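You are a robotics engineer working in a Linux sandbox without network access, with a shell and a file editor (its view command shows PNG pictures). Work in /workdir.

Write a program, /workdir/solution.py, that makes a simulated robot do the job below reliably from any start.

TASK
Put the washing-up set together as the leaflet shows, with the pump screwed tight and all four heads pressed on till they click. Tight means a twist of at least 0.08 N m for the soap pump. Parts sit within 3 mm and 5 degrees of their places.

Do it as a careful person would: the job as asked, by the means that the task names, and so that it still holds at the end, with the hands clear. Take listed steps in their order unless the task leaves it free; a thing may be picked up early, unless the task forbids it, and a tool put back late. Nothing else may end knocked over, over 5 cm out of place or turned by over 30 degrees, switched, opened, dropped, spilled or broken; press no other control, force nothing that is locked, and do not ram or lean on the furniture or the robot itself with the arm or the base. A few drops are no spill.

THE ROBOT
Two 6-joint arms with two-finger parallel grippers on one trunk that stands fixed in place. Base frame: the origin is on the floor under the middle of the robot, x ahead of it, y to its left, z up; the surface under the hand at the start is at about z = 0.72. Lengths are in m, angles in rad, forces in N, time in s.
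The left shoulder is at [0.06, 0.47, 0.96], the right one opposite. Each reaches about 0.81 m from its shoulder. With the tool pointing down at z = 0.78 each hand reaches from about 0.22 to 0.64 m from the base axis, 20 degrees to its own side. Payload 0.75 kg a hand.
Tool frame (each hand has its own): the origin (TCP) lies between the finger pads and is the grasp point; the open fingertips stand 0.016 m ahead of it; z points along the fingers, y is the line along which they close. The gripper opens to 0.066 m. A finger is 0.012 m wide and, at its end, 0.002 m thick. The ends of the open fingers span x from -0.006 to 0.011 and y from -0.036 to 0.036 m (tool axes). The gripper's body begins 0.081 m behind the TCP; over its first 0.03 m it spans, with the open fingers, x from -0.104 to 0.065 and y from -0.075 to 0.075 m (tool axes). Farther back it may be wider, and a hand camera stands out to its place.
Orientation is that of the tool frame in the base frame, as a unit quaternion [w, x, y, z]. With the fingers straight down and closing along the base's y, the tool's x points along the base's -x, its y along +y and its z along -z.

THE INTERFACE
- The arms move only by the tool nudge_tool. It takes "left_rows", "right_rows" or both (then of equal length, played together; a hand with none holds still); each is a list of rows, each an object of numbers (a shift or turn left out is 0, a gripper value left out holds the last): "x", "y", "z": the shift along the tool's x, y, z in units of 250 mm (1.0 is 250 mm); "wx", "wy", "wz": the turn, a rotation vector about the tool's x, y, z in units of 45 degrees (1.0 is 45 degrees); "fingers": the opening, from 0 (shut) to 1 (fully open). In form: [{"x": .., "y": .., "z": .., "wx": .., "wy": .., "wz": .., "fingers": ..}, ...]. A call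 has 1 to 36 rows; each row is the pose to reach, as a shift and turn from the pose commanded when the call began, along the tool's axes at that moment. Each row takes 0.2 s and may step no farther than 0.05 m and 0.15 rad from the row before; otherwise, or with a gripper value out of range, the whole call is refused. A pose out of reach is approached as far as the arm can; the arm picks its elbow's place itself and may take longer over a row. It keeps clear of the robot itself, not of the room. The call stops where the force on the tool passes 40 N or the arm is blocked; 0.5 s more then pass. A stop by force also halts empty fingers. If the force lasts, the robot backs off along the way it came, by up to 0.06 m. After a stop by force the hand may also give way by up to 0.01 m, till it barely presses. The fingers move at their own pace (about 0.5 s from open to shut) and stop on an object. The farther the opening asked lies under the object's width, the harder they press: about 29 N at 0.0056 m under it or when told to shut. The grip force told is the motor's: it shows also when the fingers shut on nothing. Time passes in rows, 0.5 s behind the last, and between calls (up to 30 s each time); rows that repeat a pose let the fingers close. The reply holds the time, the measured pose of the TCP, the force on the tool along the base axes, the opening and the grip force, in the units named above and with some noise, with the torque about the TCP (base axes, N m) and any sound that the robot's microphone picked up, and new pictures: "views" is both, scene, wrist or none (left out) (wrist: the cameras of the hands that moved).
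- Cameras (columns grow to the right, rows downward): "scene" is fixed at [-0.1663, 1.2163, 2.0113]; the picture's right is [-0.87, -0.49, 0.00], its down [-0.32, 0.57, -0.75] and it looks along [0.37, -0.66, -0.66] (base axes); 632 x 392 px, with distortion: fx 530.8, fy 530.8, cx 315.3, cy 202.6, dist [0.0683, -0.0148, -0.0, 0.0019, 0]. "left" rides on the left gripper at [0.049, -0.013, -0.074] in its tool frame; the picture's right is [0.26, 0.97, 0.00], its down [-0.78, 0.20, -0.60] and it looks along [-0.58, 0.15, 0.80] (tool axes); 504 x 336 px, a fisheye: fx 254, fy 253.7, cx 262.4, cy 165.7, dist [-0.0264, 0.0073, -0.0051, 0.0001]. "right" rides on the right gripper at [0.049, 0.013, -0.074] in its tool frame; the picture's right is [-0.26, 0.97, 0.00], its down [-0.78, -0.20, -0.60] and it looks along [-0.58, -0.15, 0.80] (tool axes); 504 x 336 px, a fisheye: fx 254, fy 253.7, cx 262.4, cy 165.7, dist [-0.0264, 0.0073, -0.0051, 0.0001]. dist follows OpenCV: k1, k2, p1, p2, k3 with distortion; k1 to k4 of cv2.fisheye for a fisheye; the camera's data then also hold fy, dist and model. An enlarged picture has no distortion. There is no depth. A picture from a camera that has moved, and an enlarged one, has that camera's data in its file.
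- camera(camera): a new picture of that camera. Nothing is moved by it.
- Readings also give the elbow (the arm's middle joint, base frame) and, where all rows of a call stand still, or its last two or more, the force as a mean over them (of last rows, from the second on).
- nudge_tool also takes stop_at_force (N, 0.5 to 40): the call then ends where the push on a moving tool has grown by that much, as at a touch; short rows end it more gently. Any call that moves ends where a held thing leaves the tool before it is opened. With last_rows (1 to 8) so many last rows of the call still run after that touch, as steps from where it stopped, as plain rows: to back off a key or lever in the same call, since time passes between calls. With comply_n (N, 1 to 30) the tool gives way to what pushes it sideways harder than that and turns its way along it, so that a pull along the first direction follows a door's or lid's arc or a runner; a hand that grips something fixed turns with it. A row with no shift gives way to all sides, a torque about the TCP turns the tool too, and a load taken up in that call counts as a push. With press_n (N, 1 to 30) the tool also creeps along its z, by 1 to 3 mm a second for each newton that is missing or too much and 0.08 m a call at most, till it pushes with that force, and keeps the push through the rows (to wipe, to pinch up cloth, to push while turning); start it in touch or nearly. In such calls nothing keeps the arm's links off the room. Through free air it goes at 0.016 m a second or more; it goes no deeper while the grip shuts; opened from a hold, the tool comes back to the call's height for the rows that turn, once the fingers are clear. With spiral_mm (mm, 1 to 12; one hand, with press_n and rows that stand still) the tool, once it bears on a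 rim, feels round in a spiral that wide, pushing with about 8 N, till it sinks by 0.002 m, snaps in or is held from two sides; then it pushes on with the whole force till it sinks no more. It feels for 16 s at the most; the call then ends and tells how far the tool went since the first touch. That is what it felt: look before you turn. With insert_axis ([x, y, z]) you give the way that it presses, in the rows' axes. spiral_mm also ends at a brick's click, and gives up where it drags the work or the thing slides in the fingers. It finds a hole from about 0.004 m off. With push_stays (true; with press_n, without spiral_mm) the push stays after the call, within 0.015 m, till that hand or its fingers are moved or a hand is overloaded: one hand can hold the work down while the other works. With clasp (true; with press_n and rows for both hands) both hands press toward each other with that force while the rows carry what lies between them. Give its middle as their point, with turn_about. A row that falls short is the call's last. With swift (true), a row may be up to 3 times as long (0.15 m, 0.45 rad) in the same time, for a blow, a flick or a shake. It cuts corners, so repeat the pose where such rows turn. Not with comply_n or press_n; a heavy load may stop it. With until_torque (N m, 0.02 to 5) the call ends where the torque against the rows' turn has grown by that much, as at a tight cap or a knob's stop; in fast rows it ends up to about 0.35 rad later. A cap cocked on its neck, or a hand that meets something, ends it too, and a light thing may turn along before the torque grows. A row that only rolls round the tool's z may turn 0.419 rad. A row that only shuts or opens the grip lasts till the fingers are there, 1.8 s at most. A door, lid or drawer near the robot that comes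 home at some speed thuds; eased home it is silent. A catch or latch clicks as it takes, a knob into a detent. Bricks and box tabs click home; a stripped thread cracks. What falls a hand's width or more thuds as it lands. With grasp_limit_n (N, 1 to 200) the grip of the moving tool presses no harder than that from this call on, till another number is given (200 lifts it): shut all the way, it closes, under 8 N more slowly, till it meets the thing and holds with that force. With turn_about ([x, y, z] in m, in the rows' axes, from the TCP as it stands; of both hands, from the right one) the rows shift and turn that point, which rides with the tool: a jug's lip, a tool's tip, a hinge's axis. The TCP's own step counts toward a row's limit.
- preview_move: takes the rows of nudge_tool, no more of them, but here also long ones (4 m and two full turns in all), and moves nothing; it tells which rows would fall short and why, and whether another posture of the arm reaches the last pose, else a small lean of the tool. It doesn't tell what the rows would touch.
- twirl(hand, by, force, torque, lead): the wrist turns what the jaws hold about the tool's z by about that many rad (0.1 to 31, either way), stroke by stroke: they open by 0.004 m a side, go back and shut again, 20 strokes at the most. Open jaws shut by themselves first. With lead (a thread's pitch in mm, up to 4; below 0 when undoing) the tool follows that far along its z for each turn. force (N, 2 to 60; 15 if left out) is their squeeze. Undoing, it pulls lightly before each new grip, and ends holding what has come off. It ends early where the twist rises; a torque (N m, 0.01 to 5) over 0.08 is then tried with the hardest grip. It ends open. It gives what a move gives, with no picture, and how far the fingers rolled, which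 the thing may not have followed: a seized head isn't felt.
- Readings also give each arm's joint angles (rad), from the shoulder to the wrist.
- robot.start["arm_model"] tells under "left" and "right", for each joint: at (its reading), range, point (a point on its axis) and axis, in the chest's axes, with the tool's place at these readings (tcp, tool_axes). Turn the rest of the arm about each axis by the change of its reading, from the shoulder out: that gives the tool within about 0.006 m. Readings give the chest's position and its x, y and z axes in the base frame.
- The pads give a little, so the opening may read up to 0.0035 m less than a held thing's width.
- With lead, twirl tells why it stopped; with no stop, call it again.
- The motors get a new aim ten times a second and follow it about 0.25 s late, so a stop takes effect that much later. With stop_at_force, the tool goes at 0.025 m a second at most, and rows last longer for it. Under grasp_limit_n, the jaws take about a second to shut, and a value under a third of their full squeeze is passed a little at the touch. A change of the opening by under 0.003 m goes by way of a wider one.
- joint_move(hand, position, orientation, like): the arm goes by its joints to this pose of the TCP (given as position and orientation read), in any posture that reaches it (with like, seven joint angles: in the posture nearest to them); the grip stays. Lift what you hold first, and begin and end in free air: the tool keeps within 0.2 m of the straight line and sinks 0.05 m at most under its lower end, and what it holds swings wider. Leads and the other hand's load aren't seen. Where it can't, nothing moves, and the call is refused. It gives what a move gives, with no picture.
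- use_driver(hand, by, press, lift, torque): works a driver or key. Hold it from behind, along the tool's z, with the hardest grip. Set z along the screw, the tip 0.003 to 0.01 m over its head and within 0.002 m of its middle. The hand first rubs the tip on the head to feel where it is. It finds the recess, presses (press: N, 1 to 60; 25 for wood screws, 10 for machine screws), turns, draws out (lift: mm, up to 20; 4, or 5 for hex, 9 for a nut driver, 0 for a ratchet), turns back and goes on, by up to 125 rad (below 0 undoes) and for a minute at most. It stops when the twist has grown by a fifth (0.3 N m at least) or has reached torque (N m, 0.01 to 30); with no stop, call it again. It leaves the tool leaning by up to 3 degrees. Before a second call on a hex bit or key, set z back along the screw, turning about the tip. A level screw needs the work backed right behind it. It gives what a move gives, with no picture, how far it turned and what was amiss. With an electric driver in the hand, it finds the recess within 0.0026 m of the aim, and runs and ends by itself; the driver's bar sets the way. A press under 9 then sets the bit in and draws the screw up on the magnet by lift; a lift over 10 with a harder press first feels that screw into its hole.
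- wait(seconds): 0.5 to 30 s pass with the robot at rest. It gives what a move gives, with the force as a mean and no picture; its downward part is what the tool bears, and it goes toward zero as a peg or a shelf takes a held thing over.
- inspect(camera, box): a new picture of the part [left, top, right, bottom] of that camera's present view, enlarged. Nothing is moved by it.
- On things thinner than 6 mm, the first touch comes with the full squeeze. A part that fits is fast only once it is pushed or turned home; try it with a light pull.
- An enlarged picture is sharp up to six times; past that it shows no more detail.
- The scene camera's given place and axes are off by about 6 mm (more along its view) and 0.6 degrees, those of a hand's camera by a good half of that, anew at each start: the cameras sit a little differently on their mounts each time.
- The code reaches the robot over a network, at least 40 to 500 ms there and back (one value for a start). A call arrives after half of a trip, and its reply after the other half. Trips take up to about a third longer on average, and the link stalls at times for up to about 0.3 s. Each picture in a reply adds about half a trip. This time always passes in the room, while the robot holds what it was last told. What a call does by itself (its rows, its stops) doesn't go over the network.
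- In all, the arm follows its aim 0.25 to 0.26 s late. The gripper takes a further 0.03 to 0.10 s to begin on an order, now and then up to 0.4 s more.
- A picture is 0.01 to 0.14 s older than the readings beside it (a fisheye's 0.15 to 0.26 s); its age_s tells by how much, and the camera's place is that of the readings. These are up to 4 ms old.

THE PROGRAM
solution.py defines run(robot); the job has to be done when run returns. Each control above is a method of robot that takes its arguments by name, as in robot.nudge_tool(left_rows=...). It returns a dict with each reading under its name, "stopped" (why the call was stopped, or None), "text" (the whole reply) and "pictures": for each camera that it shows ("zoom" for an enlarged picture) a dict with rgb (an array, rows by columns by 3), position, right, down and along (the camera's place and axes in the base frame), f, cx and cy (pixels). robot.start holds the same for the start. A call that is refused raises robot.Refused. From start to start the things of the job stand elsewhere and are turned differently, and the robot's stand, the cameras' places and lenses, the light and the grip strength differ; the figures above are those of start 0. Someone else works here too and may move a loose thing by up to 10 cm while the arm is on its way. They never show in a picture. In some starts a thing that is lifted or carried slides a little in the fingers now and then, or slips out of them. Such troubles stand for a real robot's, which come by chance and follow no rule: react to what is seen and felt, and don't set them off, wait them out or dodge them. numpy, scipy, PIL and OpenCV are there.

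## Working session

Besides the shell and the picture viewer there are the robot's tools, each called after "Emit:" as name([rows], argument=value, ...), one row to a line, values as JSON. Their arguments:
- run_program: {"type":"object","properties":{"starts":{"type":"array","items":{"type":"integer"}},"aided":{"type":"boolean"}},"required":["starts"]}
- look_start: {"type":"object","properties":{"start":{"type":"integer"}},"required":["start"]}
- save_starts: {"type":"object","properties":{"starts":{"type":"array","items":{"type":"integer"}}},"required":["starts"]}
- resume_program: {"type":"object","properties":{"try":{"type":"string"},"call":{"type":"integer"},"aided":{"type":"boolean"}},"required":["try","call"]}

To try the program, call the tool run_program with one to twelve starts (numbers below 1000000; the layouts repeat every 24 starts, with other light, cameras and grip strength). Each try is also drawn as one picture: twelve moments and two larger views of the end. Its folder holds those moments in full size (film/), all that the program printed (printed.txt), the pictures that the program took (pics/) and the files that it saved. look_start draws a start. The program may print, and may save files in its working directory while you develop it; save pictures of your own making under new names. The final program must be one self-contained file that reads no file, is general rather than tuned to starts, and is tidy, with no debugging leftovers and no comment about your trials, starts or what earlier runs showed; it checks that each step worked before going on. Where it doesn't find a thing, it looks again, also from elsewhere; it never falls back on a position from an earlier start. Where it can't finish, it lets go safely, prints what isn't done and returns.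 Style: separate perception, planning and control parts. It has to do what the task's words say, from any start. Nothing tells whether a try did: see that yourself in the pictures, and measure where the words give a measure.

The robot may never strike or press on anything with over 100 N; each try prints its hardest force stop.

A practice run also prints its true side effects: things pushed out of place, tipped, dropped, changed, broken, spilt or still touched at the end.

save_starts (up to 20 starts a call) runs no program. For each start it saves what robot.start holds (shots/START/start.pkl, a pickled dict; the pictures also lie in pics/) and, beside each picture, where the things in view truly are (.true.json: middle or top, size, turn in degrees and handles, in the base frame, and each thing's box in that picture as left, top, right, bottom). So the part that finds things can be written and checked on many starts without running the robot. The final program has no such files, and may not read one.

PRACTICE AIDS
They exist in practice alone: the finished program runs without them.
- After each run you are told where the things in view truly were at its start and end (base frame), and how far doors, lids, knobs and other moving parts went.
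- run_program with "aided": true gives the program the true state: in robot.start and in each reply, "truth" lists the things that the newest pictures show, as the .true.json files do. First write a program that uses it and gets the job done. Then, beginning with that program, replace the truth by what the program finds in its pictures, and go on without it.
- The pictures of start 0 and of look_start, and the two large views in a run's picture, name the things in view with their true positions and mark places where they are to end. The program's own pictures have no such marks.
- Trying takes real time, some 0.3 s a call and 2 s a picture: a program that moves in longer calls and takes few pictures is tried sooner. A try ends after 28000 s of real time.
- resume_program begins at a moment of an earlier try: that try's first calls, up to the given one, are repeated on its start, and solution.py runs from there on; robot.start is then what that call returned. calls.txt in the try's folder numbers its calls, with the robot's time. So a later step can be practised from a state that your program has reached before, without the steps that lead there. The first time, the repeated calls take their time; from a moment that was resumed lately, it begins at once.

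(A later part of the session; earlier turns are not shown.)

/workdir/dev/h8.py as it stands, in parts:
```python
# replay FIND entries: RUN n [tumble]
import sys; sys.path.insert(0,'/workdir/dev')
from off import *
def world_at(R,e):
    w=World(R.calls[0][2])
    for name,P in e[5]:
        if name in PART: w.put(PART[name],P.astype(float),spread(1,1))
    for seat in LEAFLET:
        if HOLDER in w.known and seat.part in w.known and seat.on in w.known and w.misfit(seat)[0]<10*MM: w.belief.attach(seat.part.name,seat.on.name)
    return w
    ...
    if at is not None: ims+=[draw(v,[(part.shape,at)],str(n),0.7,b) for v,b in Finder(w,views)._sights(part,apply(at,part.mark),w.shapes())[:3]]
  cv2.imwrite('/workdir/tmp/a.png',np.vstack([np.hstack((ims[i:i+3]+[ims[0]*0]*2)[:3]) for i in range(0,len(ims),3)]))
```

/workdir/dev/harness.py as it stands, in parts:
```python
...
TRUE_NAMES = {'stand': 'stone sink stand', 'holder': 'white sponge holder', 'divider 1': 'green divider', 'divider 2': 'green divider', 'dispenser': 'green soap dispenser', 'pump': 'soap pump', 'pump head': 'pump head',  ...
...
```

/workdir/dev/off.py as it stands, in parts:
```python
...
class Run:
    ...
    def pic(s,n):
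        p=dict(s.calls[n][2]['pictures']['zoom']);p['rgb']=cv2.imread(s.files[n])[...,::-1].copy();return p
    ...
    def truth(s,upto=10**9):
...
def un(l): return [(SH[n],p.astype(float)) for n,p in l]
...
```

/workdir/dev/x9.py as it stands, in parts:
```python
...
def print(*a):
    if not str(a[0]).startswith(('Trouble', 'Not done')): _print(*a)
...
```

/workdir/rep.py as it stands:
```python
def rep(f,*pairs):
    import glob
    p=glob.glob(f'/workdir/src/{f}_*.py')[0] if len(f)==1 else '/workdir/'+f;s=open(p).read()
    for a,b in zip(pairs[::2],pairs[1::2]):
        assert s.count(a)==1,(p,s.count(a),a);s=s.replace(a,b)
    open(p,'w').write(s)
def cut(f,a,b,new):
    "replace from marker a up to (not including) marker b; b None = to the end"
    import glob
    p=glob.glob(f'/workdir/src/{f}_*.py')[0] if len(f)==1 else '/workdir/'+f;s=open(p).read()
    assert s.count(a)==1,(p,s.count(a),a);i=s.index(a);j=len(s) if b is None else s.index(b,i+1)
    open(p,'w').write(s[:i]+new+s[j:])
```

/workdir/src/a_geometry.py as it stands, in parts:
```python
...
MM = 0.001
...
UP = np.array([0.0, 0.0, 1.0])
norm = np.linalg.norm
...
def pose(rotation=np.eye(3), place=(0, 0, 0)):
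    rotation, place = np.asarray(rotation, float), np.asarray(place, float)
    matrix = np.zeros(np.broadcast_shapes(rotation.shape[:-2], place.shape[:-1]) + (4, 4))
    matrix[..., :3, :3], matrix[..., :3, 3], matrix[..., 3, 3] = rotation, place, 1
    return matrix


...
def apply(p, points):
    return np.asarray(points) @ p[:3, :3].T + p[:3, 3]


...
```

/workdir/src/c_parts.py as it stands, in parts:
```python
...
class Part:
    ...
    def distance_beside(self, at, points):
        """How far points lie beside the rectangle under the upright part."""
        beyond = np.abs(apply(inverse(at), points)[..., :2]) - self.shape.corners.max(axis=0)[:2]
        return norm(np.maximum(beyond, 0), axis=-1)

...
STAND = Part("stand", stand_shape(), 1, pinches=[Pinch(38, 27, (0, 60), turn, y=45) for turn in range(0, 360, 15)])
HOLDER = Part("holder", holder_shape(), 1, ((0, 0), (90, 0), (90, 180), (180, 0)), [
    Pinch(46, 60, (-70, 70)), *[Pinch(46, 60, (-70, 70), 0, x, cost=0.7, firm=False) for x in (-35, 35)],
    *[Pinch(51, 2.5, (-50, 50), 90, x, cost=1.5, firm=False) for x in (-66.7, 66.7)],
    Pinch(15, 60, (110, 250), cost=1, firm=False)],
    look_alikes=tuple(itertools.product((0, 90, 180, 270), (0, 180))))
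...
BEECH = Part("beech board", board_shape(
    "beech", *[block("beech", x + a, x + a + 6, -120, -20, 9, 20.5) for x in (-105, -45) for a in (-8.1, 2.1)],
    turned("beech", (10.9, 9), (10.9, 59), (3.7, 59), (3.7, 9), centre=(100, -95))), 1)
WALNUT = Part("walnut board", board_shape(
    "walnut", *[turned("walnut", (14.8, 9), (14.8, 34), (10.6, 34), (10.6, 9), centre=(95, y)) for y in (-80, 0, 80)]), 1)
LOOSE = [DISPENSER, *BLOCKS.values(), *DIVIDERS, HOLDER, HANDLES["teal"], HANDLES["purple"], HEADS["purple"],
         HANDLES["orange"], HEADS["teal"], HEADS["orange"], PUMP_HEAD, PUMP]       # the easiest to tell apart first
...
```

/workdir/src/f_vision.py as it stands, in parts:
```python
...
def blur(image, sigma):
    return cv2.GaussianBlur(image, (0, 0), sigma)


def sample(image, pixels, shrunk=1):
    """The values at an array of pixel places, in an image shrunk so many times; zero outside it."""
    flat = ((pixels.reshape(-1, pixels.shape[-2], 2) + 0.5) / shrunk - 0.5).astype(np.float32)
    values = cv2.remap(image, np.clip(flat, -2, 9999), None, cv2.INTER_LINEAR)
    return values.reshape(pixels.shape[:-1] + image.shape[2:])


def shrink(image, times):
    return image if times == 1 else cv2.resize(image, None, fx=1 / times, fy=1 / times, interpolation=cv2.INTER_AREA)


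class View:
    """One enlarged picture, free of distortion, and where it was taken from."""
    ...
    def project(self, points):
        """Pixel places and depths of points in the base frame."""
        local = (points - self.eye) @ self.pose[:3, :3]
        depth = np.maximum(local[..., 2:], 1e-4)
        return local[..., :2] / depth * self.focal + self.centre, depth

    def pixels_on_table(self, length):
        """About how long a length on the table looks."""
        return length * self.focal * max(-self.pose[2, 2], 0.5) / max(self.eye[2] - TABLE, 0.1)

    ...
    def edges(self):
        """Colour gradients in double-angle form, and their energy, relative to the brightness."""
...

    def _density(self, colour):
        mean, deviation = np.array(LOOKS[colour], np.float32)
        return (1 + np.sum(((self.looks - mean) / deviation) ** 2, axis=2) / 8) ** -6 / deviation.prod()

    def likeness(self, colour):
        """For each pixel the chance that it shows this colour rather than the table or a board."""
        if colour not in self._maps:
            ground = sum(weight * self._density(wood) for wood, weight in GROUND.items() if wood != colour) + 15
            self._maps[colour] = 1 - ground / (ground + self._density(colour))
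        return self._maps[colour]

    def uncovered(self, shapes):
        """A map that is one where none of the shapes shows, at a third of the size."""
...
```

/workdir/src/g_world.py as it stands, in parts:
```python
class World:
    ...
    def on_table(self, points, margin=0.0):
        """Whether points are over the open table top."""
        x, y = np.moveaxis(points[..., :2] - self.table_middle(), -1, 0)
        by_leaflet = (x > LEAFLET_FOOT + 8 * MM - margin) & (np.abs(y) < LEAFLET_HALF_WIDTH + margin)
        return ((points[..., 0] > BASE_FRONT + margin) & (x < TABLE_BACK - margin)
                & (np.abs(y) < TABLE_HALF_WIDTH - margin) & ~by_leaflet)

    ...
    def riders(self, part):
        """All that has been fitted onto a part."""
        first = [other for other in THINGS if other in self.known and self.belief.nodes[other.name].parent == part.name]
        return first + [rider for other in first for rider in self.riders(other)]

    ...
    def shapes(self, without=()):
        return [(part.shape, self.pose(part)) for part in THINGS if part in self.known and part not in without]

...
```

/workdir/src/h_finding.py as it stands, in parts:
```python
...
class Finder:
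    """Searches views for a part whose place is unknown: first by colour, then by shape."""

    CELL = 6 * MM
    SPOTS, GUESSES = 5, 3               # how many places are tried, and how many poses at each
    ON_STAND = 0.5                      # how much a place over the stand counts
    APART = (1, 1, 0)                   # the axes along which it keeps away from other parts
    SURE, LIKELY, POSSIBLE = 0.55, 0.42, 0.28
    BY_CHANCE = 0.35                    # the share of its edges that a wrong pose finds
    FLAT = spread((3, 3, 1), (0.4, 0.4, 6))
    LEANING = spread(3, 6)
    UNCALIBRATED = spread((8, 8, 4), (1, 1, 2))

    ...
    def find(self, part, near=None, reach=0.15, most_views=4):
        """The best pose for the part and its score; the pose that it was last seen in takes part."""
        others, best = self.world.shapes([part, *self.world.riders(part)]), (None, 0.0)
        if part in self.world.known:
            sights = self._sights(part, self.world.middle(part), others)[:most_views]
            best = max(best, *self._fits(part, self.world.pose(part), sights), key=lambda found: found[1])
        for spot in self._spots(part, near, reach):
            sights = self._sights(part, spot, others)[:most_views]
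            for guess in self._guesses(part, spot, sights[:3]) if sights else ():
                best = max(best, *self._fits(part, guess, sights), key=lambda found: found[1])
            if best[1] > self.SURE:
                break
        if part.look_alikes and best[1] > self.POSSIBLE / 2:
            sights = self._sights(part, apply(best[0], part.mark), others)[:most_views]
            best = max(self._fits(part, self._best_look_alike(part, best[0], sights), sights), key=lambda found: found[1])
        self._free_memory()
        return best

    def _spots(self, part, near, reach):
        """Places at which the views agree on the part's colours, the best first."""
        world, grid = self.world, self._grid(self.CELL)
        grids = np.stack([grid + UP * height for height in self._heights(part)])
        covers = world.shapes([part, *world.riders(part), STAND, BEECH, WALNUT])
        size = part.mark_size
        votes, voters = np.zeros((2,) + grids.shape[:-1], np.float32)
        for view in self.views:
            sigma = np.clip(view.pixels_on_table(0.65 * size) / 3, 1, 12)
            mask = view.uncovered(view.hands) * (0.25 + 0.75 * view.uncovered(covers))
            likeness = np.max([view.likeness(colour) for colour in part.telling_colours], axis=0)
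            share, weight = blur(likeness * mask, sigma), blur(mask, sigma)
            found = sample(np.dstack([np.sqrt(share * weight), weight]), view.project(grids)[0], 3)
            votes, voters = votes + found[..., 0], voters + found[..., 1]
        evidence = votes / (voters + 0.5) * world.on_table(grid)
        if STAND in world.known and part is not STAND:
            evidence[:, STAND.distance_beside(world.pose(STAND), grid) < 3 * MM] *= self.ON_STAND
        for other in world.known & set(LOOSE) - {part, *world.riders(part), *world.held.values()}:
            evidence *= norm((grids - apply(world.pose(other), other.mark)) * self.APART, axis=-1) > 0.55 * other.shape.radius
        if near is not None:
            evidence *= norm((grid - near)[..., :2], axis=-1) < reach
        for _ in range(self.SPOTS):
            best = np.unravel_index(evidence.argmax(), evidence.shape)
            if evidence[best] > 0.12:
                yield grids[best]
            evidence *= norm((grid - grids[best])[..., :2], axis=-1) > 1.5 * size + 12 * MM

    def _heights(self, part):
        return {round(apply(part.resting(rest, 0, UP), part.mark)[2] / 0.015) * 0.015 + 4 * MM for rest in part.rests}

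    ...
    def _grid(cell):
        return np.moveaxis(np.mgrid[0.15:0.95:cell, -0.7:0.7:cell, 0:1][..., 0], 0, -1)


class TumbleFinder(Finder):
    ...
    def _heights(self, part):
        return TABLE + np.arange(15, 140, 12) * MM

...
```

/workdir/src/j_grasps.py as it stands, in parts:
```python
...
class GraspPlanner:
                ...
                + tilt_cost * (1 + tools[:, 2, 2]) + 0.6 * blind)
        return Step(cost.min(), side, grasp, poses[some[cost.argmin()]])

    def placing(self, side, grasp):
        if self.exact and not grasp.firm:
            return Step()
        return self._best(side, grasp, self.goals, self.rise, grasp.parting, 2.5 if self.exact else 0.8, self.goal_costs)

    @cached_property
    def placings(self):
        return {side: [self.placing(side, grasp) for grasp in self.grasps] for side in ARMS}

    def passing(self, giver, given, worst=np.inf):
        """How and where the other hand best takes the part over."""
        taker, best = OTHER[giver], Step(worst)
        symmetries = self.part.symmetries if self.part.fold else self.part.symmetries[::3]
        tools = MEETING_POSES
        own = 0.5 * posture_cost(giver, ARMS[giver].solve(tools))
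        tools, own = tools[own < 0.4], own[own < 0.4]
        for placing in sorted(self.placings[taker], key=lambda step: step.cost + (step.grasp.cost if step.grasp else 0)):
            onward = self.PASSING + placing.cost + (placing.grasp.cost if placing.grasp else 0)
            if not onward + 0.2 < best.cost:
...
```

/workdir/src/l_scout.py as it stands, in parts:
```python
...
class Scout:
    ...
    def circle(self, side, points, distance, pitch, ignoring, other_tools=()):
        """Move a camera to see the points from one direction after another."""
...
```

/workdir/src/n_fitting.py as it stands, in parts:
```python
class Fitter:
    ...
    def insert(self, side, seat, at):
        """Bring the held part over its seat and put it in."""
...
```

```bash
cd /workdir && cat > dev/i4.py <<'E'
import sys; sys.path.insert(0,'/workdir/dev')
from h8 import *
def evid(w,views,part,f):
    F=Finder(w,views); grid=F._grid(F.CELL); grids=np.stack([grid+UP*h for h in F._heights(part)]); covers=w.shapes([part,STAND,BEECH,WALNUT]); votes=voters=0
    for v in views:
        sigma=np.clip(v.pixels_on_table(.65*part.mark_size)/3,1,12); mask=v.uncovered(v.hands)*(.25+.75*v.uncovered(covers))
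        share,weight=blur((f(v)*mask).astype(np.float32),sigma),blur(mask,sigma); fo=sample(np.dstack([np.sqrt(share*weight),weight]),v.project(grids)[0],3); votes=votes+fo[...,0]; voters=voters+fo[...,1]
    return (votes/(voters+.5)*w.on_table(grid)).max(0)
def busy(v,c):
    e=shrink(v.edges[...,2],3); return e**2/(e**2+c**4)
rows=[]
for r in sys.argv[1:]:
    R=Run(r); part=HOLDER; e=[e for e in R.L if e[0]=='find' and e[2]=='holder'][0]; w=world_at(R,e); w.known.discard(part)
    views=[View(R.pic(k),P,un(h)) for k,P,h in e[4]]; c=np.array(R.truth(e[1])[TRUE_NAMES['holder']][0]['centre']); row=[]
    for f in (lambda v:v.likeness('white'),lambda v:busy(v,.05),lambda v:v.likeness('green')):
        m=evid(w,views,part,f); im=cv2.applyColorMap((m/m.max()*255).astype('uint8'),cv2.COLORMAP_JET); im=cv2.resize(im,None,fx=2,fy=2)
        cv2.circle(im,(int((c[1]+.7)/.003),int((c[0]-.15)/.003)),14,(255,255,255),1); cv2.putText(im,f'{m.max():.2f}',(3,15),0,.5,(255,255,255)); row.append(im)
    rows.append(np.hstack(row))
cv2.imwrite('/workdir/tmp/a.png',np.vstack(rows))
E
python dev/i4.py 037_start61 037_start57 037_start56
```

```text
(no output)
```

View /workdir/tmp/a.png

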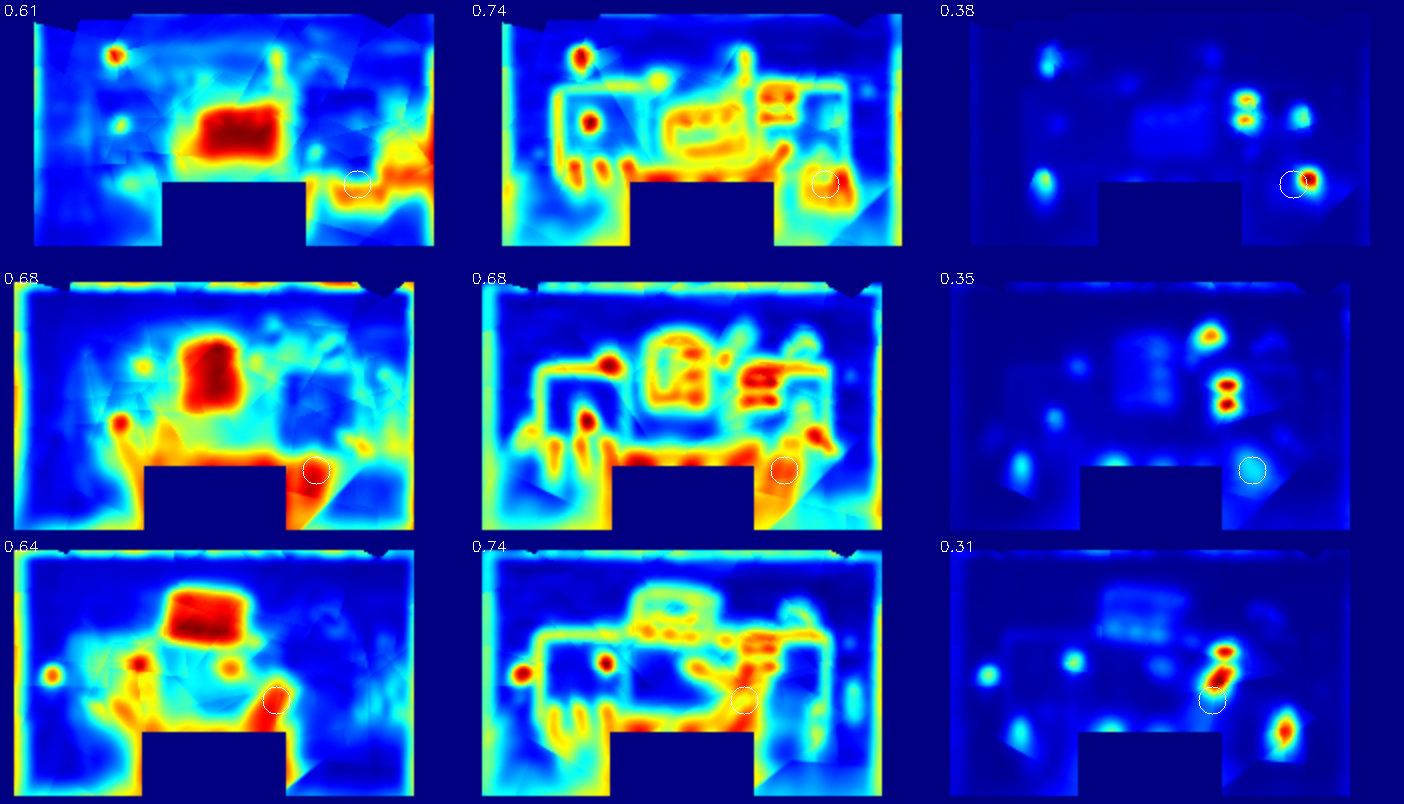

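```bash
cd /workdir && cp src/h_finding.py tmp/h_old.py && python - <<'E'
from rep import *
rep('f','''    def _density(self, colour):''','''    @cached_property
    def clutter(self):
        """Near one on strong edges and near zero on bare wood, at a third of the size."""
        return 1 - 1 / (1 + (shrink(self.edges[..., 2], 3) / (2 * self.CONTRAST) ** 2) ** 2)

    def _density(self, colour):''')
cut('h','''    def _spots(self, part, near, reach):''','''    def _heights(self, part):''','''    def _evidence(self, part, points):
        """How well the views agree on the part's colours about points; glare has a colour too, but no edges."""
        covers = self.world.shapes([part, *self.world.riders(part), STAND, BEECH, WALNUT])
        total = np.zeros(points.shape, np.float32)
        for view in self.views:
            sigma = np.clip(view.pixels_on_table(0.65 * part.mark_size) / 3, 1, 12)
            mask = view.uncovered(view.hands) * (0.25 + 0.75 * view.uncovered(covers))
            likeness = np.max([view.likeness(colour) for colour in part.telling_colours], axis=0)
            shares = blur(np.dstack([likeness * mask, view.clutter * mask, mask]), sigma)
            total += sample(np.sqrt(shares * shares[..., 2:]), view.project(points)[0], 3)
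        colour, clutter = np.moveaxis(total[..., :2] / (total[..., 2:] + 0.5), -1, 0)
        return colour * (colour > 0.12) * (0.1 + np.minimum(clutter, 0.5))

    def _spots(self, part, near, reach):
        """Places at which the part may be, the best first."""
        world, grid, margin = self.world, self._grid(self.CELL), 0.45 * np.ptp(part.shape.corners, axis=0).min()
        grids = np.stack([grid + UP * height for height in self._heights(part)])
        evidence = self._evidence(part, grids) * world.on_table(grid, margin)
        if STAND in world.known and part is not STAND:
            evidence[:, STAND.distance_beside(world.pose(STAND), grid) < margin] *= self.ON_STAND
        for other in world.known & set(LOOSE) - {part, *world.riders(part), *world.held.values()}:
            away = (grids - apply(world.pose(other), other.mark)) * self.APART
            evidence *= norm(away, axis=-1) > 0.55 * other.shape.radius
        if near is not None:
            evidence *= norm((grid - near)[..., :2], axis=-1) < reach
        while evidence.max() > 0:
            spot = grids[np.unravel_index(evidence.argmax(), evidence.shape)]
            yield spot
            evidence *= norm((grid - spot)[..., :2], axis=-1) > 1.5 * part.mark_size + 12 * MM

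''')
rep('h','''        for spot in self._spots(part, near, reach):
''','''        for count, spot in enumerate(itertools.islice(self._spots(part, near, reach), 2 * self.SPOTS), 1):
''','''            if best[1] > self.SURE:
''','''            if best[1] > (self.SURE if count < self.SPOTS else self.LIKELY):
''','''    SPOTS, GUESSES = 5, 3               # how many places are tried, and how many poses at each''','''    SPOTS, GUESSES = 4, 3               # how many places are tried (twice as many in doubt), and poses at each''')
E
cat > dev/i3.py <<'E'
# rank of the true place among the survey's spots
import sys; sys.path.insert(0,'/workdir/dev')
from h8 import *
for r in sum((runs(g) for g in sys.argv[1].split(',')),[]):
    R=Run(r); views=None; out=[]
    for part in LOOSE:
        name=part.name; e=[e for e in R.L if e[0]=='find' and e[2]==name][0]; w=world_at(R,e); w.known.discard(part)
        views=views or [View(R.pic(k),P,un(h)) for k,P,h in e[4]]; cs=np.array([t['centre'] for t in R.truth(e[1])[TRUE_NAMES[name]]])
        d=[norm((s-cs)[:,:2],axis=1).min() for s in itertools.islice(Finder(w,views)._spots(part,None,.15),20)]
        k=next((k for k,x in enumerate(d) if x<.05),'-')
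        if k: out.append(f'{name} {k}')
    print(r[:3],r[9:],' | '.join(out),end='; ',flush=True)
E
(python dev/i3.py '037*,035*' > tmp/o1.txt & python dev/i3.py '036*,034*' > tmp/o2.txt; wait); cat tmp/o[12].txt
```

```text
037 54 orange handle 1; 037 56 holder 1 | orange handle 1 | teal head 1; 037 57 holder 2; 037 58 orange handle 1 | teal head 1; 037 59 orange handle 1 | teal head 1; 037 60 ; 037 61 holder 2 | orange handle 1 | pump head 1; 037 62 orange handle 1 | teal head 1; 037 65 holder 1 | purple handle 1 | orange handle 4; 037 91 orange handle 1; 035 24 holder 2 | orange handle 2; 035 26 orange handle 3; 035 28 teal handle 1 | teal head 1; 035 29 orange handle 1 | teal head 1; 035 33 ; 035 38 orange handle 2; 035 42 purple handle 1 | orange handle 1; 035 49 teal head 1; 035 55 orange handle 1 | orange head 1 | pump head 1; 035 67 orange handle 1; 036 34 orange handle 1 | teal head 1; 036 35 ; 036 36 teal head 1; 036 39 ; 036 40 teal head 1 | pump 1; 036 48 holder 1 | orange handle 2; 036 50 orange handle 1; 036 51 orange handle 1; 036 52 teal head 1; 036 53 orange handle 2; 034 25 teal head 1; 034 27 divider 2 1 | orange handle 4 | teal head 1; 034 30 ; 034 31 holder 4 | orange handle 1 | teal head 1; 034 32 orange handle 1 | teal head 1; 034 37 holder 2 | orange handle 1 | pump head 1; 034 41 holder 2 | orange handle 3; 034 43 teal head 1; 
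```

```bash
cd /workdir && ls && wc -l src/*.py && cat build.sh && diff tmp/h_old.py src/h_finding.py
```

```text
build.sh
dev
n.sh
pics
rep.py
runs
shots
show.py
solution.py
src
start0
tmp
   130 src/a_geometry.py
   128 src/b_shape.py
   248 src/c_parts.py
    83 src/d_arm.py
    96 src/e_belief.py
   288 src/f_vision.py
   254 src/g_world.py
   209 src/h_finding.py
   252 src/i_routes.py
   262 src/j_grasps.py
   202 src/k_motion.py
   167 src/l_scout.py
   167 src/m_hands.py
   189 src/n_fitting.py
   255 src/o_job.py
  2930 total
#!/bin/bash
# build.sh [experiment file]: with an argument, a logged development build
cd /workdir
if [ -z "$1" ]; then cat src/*.py > solution.py; else cat src/*.py | sed 's/^def run(robot)/def main(robot)/' | cat - dev/harness.py "$@" > solution.py; fi
python -c "import solution" && wc -l solution.py
18c18
<     SPOTS, GUESSES = 5, 3               # how many places are tried, and how many poses at each
---
>     SPOTS, GUESSES = 4, 3               # how many places are tried (twice as many in doubt), and poses at each
36c36
<         for spot in self._spots(part, near, reach):
---
>         for count, spot in enumerate(itertools.islice(self._spots(part, near, reach), 2 * self.SPOTS), 1):
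40c40
<             if best[1] > self.SURE:
---
>             if best[1] > (self.SURE if count < self.SPOTS else self.LIKELY):
48,54c48,51
<     def _spots(self, part, near, reach):
<         """Places at which the views agree on the part's colours, the best first."""
<         world, grid = self.world, self._grid(self.CELL)
<         grids = np.stack([grid + UP * height for height in self._heights(part)])
<         covers = world.shapes([part, *world.riders(part), STAND, BEECH, WALNUT])
<         size = part.mark_size
<         votes, voters = np.zeros((2,) + grids.shape[:-1], np.float32)
---
>     def _evidence(self, part, points):
>         """How well the views agree on the part's colours about points; glare has a colour too, but no edges."""
>         covers = self.world.shapes([part, *self.world.riders(part), STAND, BEECH, WALNUT])
>         total = np.zeros(points.shape, np.float32)
56c53
<             sigma = np.clip(view.pixels_on_table(0.65 * size) / 3, 1, 12)
---
>             sigma = np.clip(view.pixels_on_table(0.65 * part.mark_size) / 3, 1, 12)
59,62c56,65
<             share, weight = blur(likeness * mask, sigma), blur(mask, sigma)
<             found = sample(np.dstack([np.sqrt(share * weight), weight]), view.project(grids)[0], 3)
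<             votes, voters = votes + found[..., 0], voters + found[..., 1]
<         evidence = votes / (voters + 0.5) * world.on_table(grid)
---
>             shares = blur(np.dstack([likeness * mask, view.clutter * mask, mask]), sigma)
>             total += sample(np.sqrt(shares * shares[..., 2:]), view.project(points)[0], 3)
>         colour, clutter = np.moveaxis(total[..., :2] / (total[..., 2:] + 0.5), -1, 0)
>         return colour * (colour > 0.12) * (0.1 + np.minimum(clutter, 0.5))
> 
>     def _spots(self, part, near, reach):
>         """Places at which the part may be, the best first."""
>         world, grid, margin = self.world, self._grid(self.CELL), 0.45 * np.ptp(part.shape.corners, axis=0).min()
>         grids = np.stack([grid + UP * height for height in self._heights(part)])
>         evidence = self._evidence(part, grids) * world.on_table(grid, margin)
64c67
<             evidence[:, STAND.distance_beside(world.pose(STAND), grid) < 3 * MM] *= self.ON_STAND
---
>             evidence[:, STAND.distance_beside(world.pose(STAND), grid) < margin] *= self.ON_STAND
66c69,70
<             evidence *= norm((grids - apply(world.pose(other), other.mark)) * self.APART, axis=-1) > 0.55 * other.shape.radius
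---
>             away = (grids - apply(world.pose(other), other.mark)) * self.APART
>             evidence *= norm(away, axis=-1) > 0.55 * other.shape.radius
69,73c73,76
<         for _ in range(self.SPOTS):
<             best = np.unravel_index(evidence.argmax(), evidence.shape)
<             if evidence[best] > 0.12:
<                 yield grids[best]
<             evidence *= norm((grid - grids[best])[..., :2], axis=-1) > 1.5 * size + 12 * MM
---
>         while evidence.max() > 0:
>             spot = grids[np.unravel_index(evidence.argmax(), evidence.shape)]
>             yield spot
>             evidence *= norm((grid - spot)[..., :2], axis=-1) > 1.5 * part.mark_size + 12 * MM
```

```bash
cd /workdir && cat dev/h8.py && ls dev | tr '\n' ' ' && ls -d */ && ls tries 2>/dev/null | tail -12; df -h . | tail -1
```

```text
# replay FIND entries: RUN n [tumble]
import sys; sys.path.insert(0,'/workdir/dev')
from off import *
def world_at(R,e):
    w=World(R.calls[0][2])
    for name,P in e[5]:
        if name in PART: w.put(PART[name],P.astype(float),spread(1,1))
    for seat in LEAFLET:
        if HOLDER in w.known and seat.part in w.known and seat.on in w.known and w.misfit(seat)[0]<10*MM: w.belief.attach(seat.part.name,seat.on.name)
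    return w
def terr(R,n,part,P):
    if P is None: return ''
    l=R.truth(n)[TRUE_NAMES[part.name]]; c=apply(P,part.shape.middle); t=min(l,key=lambda t:norm(c-t['centre']))
    return f"err {((c-t['centre'])/MM).round()} tilt {angle_between(P[:3,2],UP)/DEG:.0f}/{t.get('tilt')}"
if __name__=='__main__':
  R=Run(sys.argv[1]); ims=[]
  for n in map(int,sys.argv[2].split(',')):
    e=[e for e in R.L if e[0]=='find' and e[1]==n][-1]; part=PART[e[2]]; w=world_at(R,e); w.known.discard(part)
    views=[View(R.pic(k),P,un(h)) for k,P,h in e[4]]
    for F in (Finder,TumbleFinder):
        t=time.time(); at,sc=F(w,views).find(part); print(n,part.name,len(views),F.__name__,round(sc,2),terr(R,n,part,at),f'{time.time()-t:.0f}s')
    if at is not None: ims+=[draw(v,[(part.shape,at)],str(n),0.7,b) for v,b in Finder(w,views)._sights(part,apply(at,part.mark),w.shapes())[:3]]
  cv2.imwrite('/workdir/tmp/a.png',np.vstack([np.hstack((ims[i:i+3]+[ims[0]*0]*2)[:3]) for i in range(0,len(ims),3)]))
c1.py c2.py c3.py d0.py d1.py d2.py d3.py d4.py d5.py d6.py d7.py e1.py e2.py e3.py e4.py e5.py e6.py f1.py f2.py fake.py fakex.py fitdim.py g1.py g2.py g3.py g4.py g5.py g6.py g7.py g8.py h1.py h2.py h3.py h4.py h5.py h6.py h7.py h8.py h9.py harness.py hooks.py i1.py i2.py i3.py i4.py k1.py lib0.py m1.py m2.py m3.py m4.py m5.py m6.py m7.py m8.py m9.py n1.py n2.py off.py p1.py p2.py q1.py q2.py q3.py q4.py r1.py r2.py s1.py sc.py tm.py x0.py x1.py x2.py x3.py x4.py x5.py x6.py x7.py x8.py x9.py dev/
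pics/
runs/
shots/
src/
start0/
tmp/
/dev/vda        252G  9.8G   72G  12% /
```

```bash
cd /workdir && sed -i 's/SPOTS, GUESSES = 4, 3 /SPOTS, GUESSES = 5, 3 /' src/h_finding.py && ./build.sh && (python dev/h8.py 037_start61 98 & python dev/h8.py 035_start28 368; wait)
```

```text
2930 solution.py
368 dispenser 4 Finder 0.23 err [  6. 439. -65.] tilt 82/155 7s
368 dispenser 4 TumbleFinder 0.48 err [3. 1. 1.] tilt 155/155 21s
98 holder 22 Finder 0.48 err [1. 6. 0.] tilt 13/14 11s
98 holder 22 TumbleFinder 0.17 err [-197. -341.   11.] tilt 99/14 52s
```

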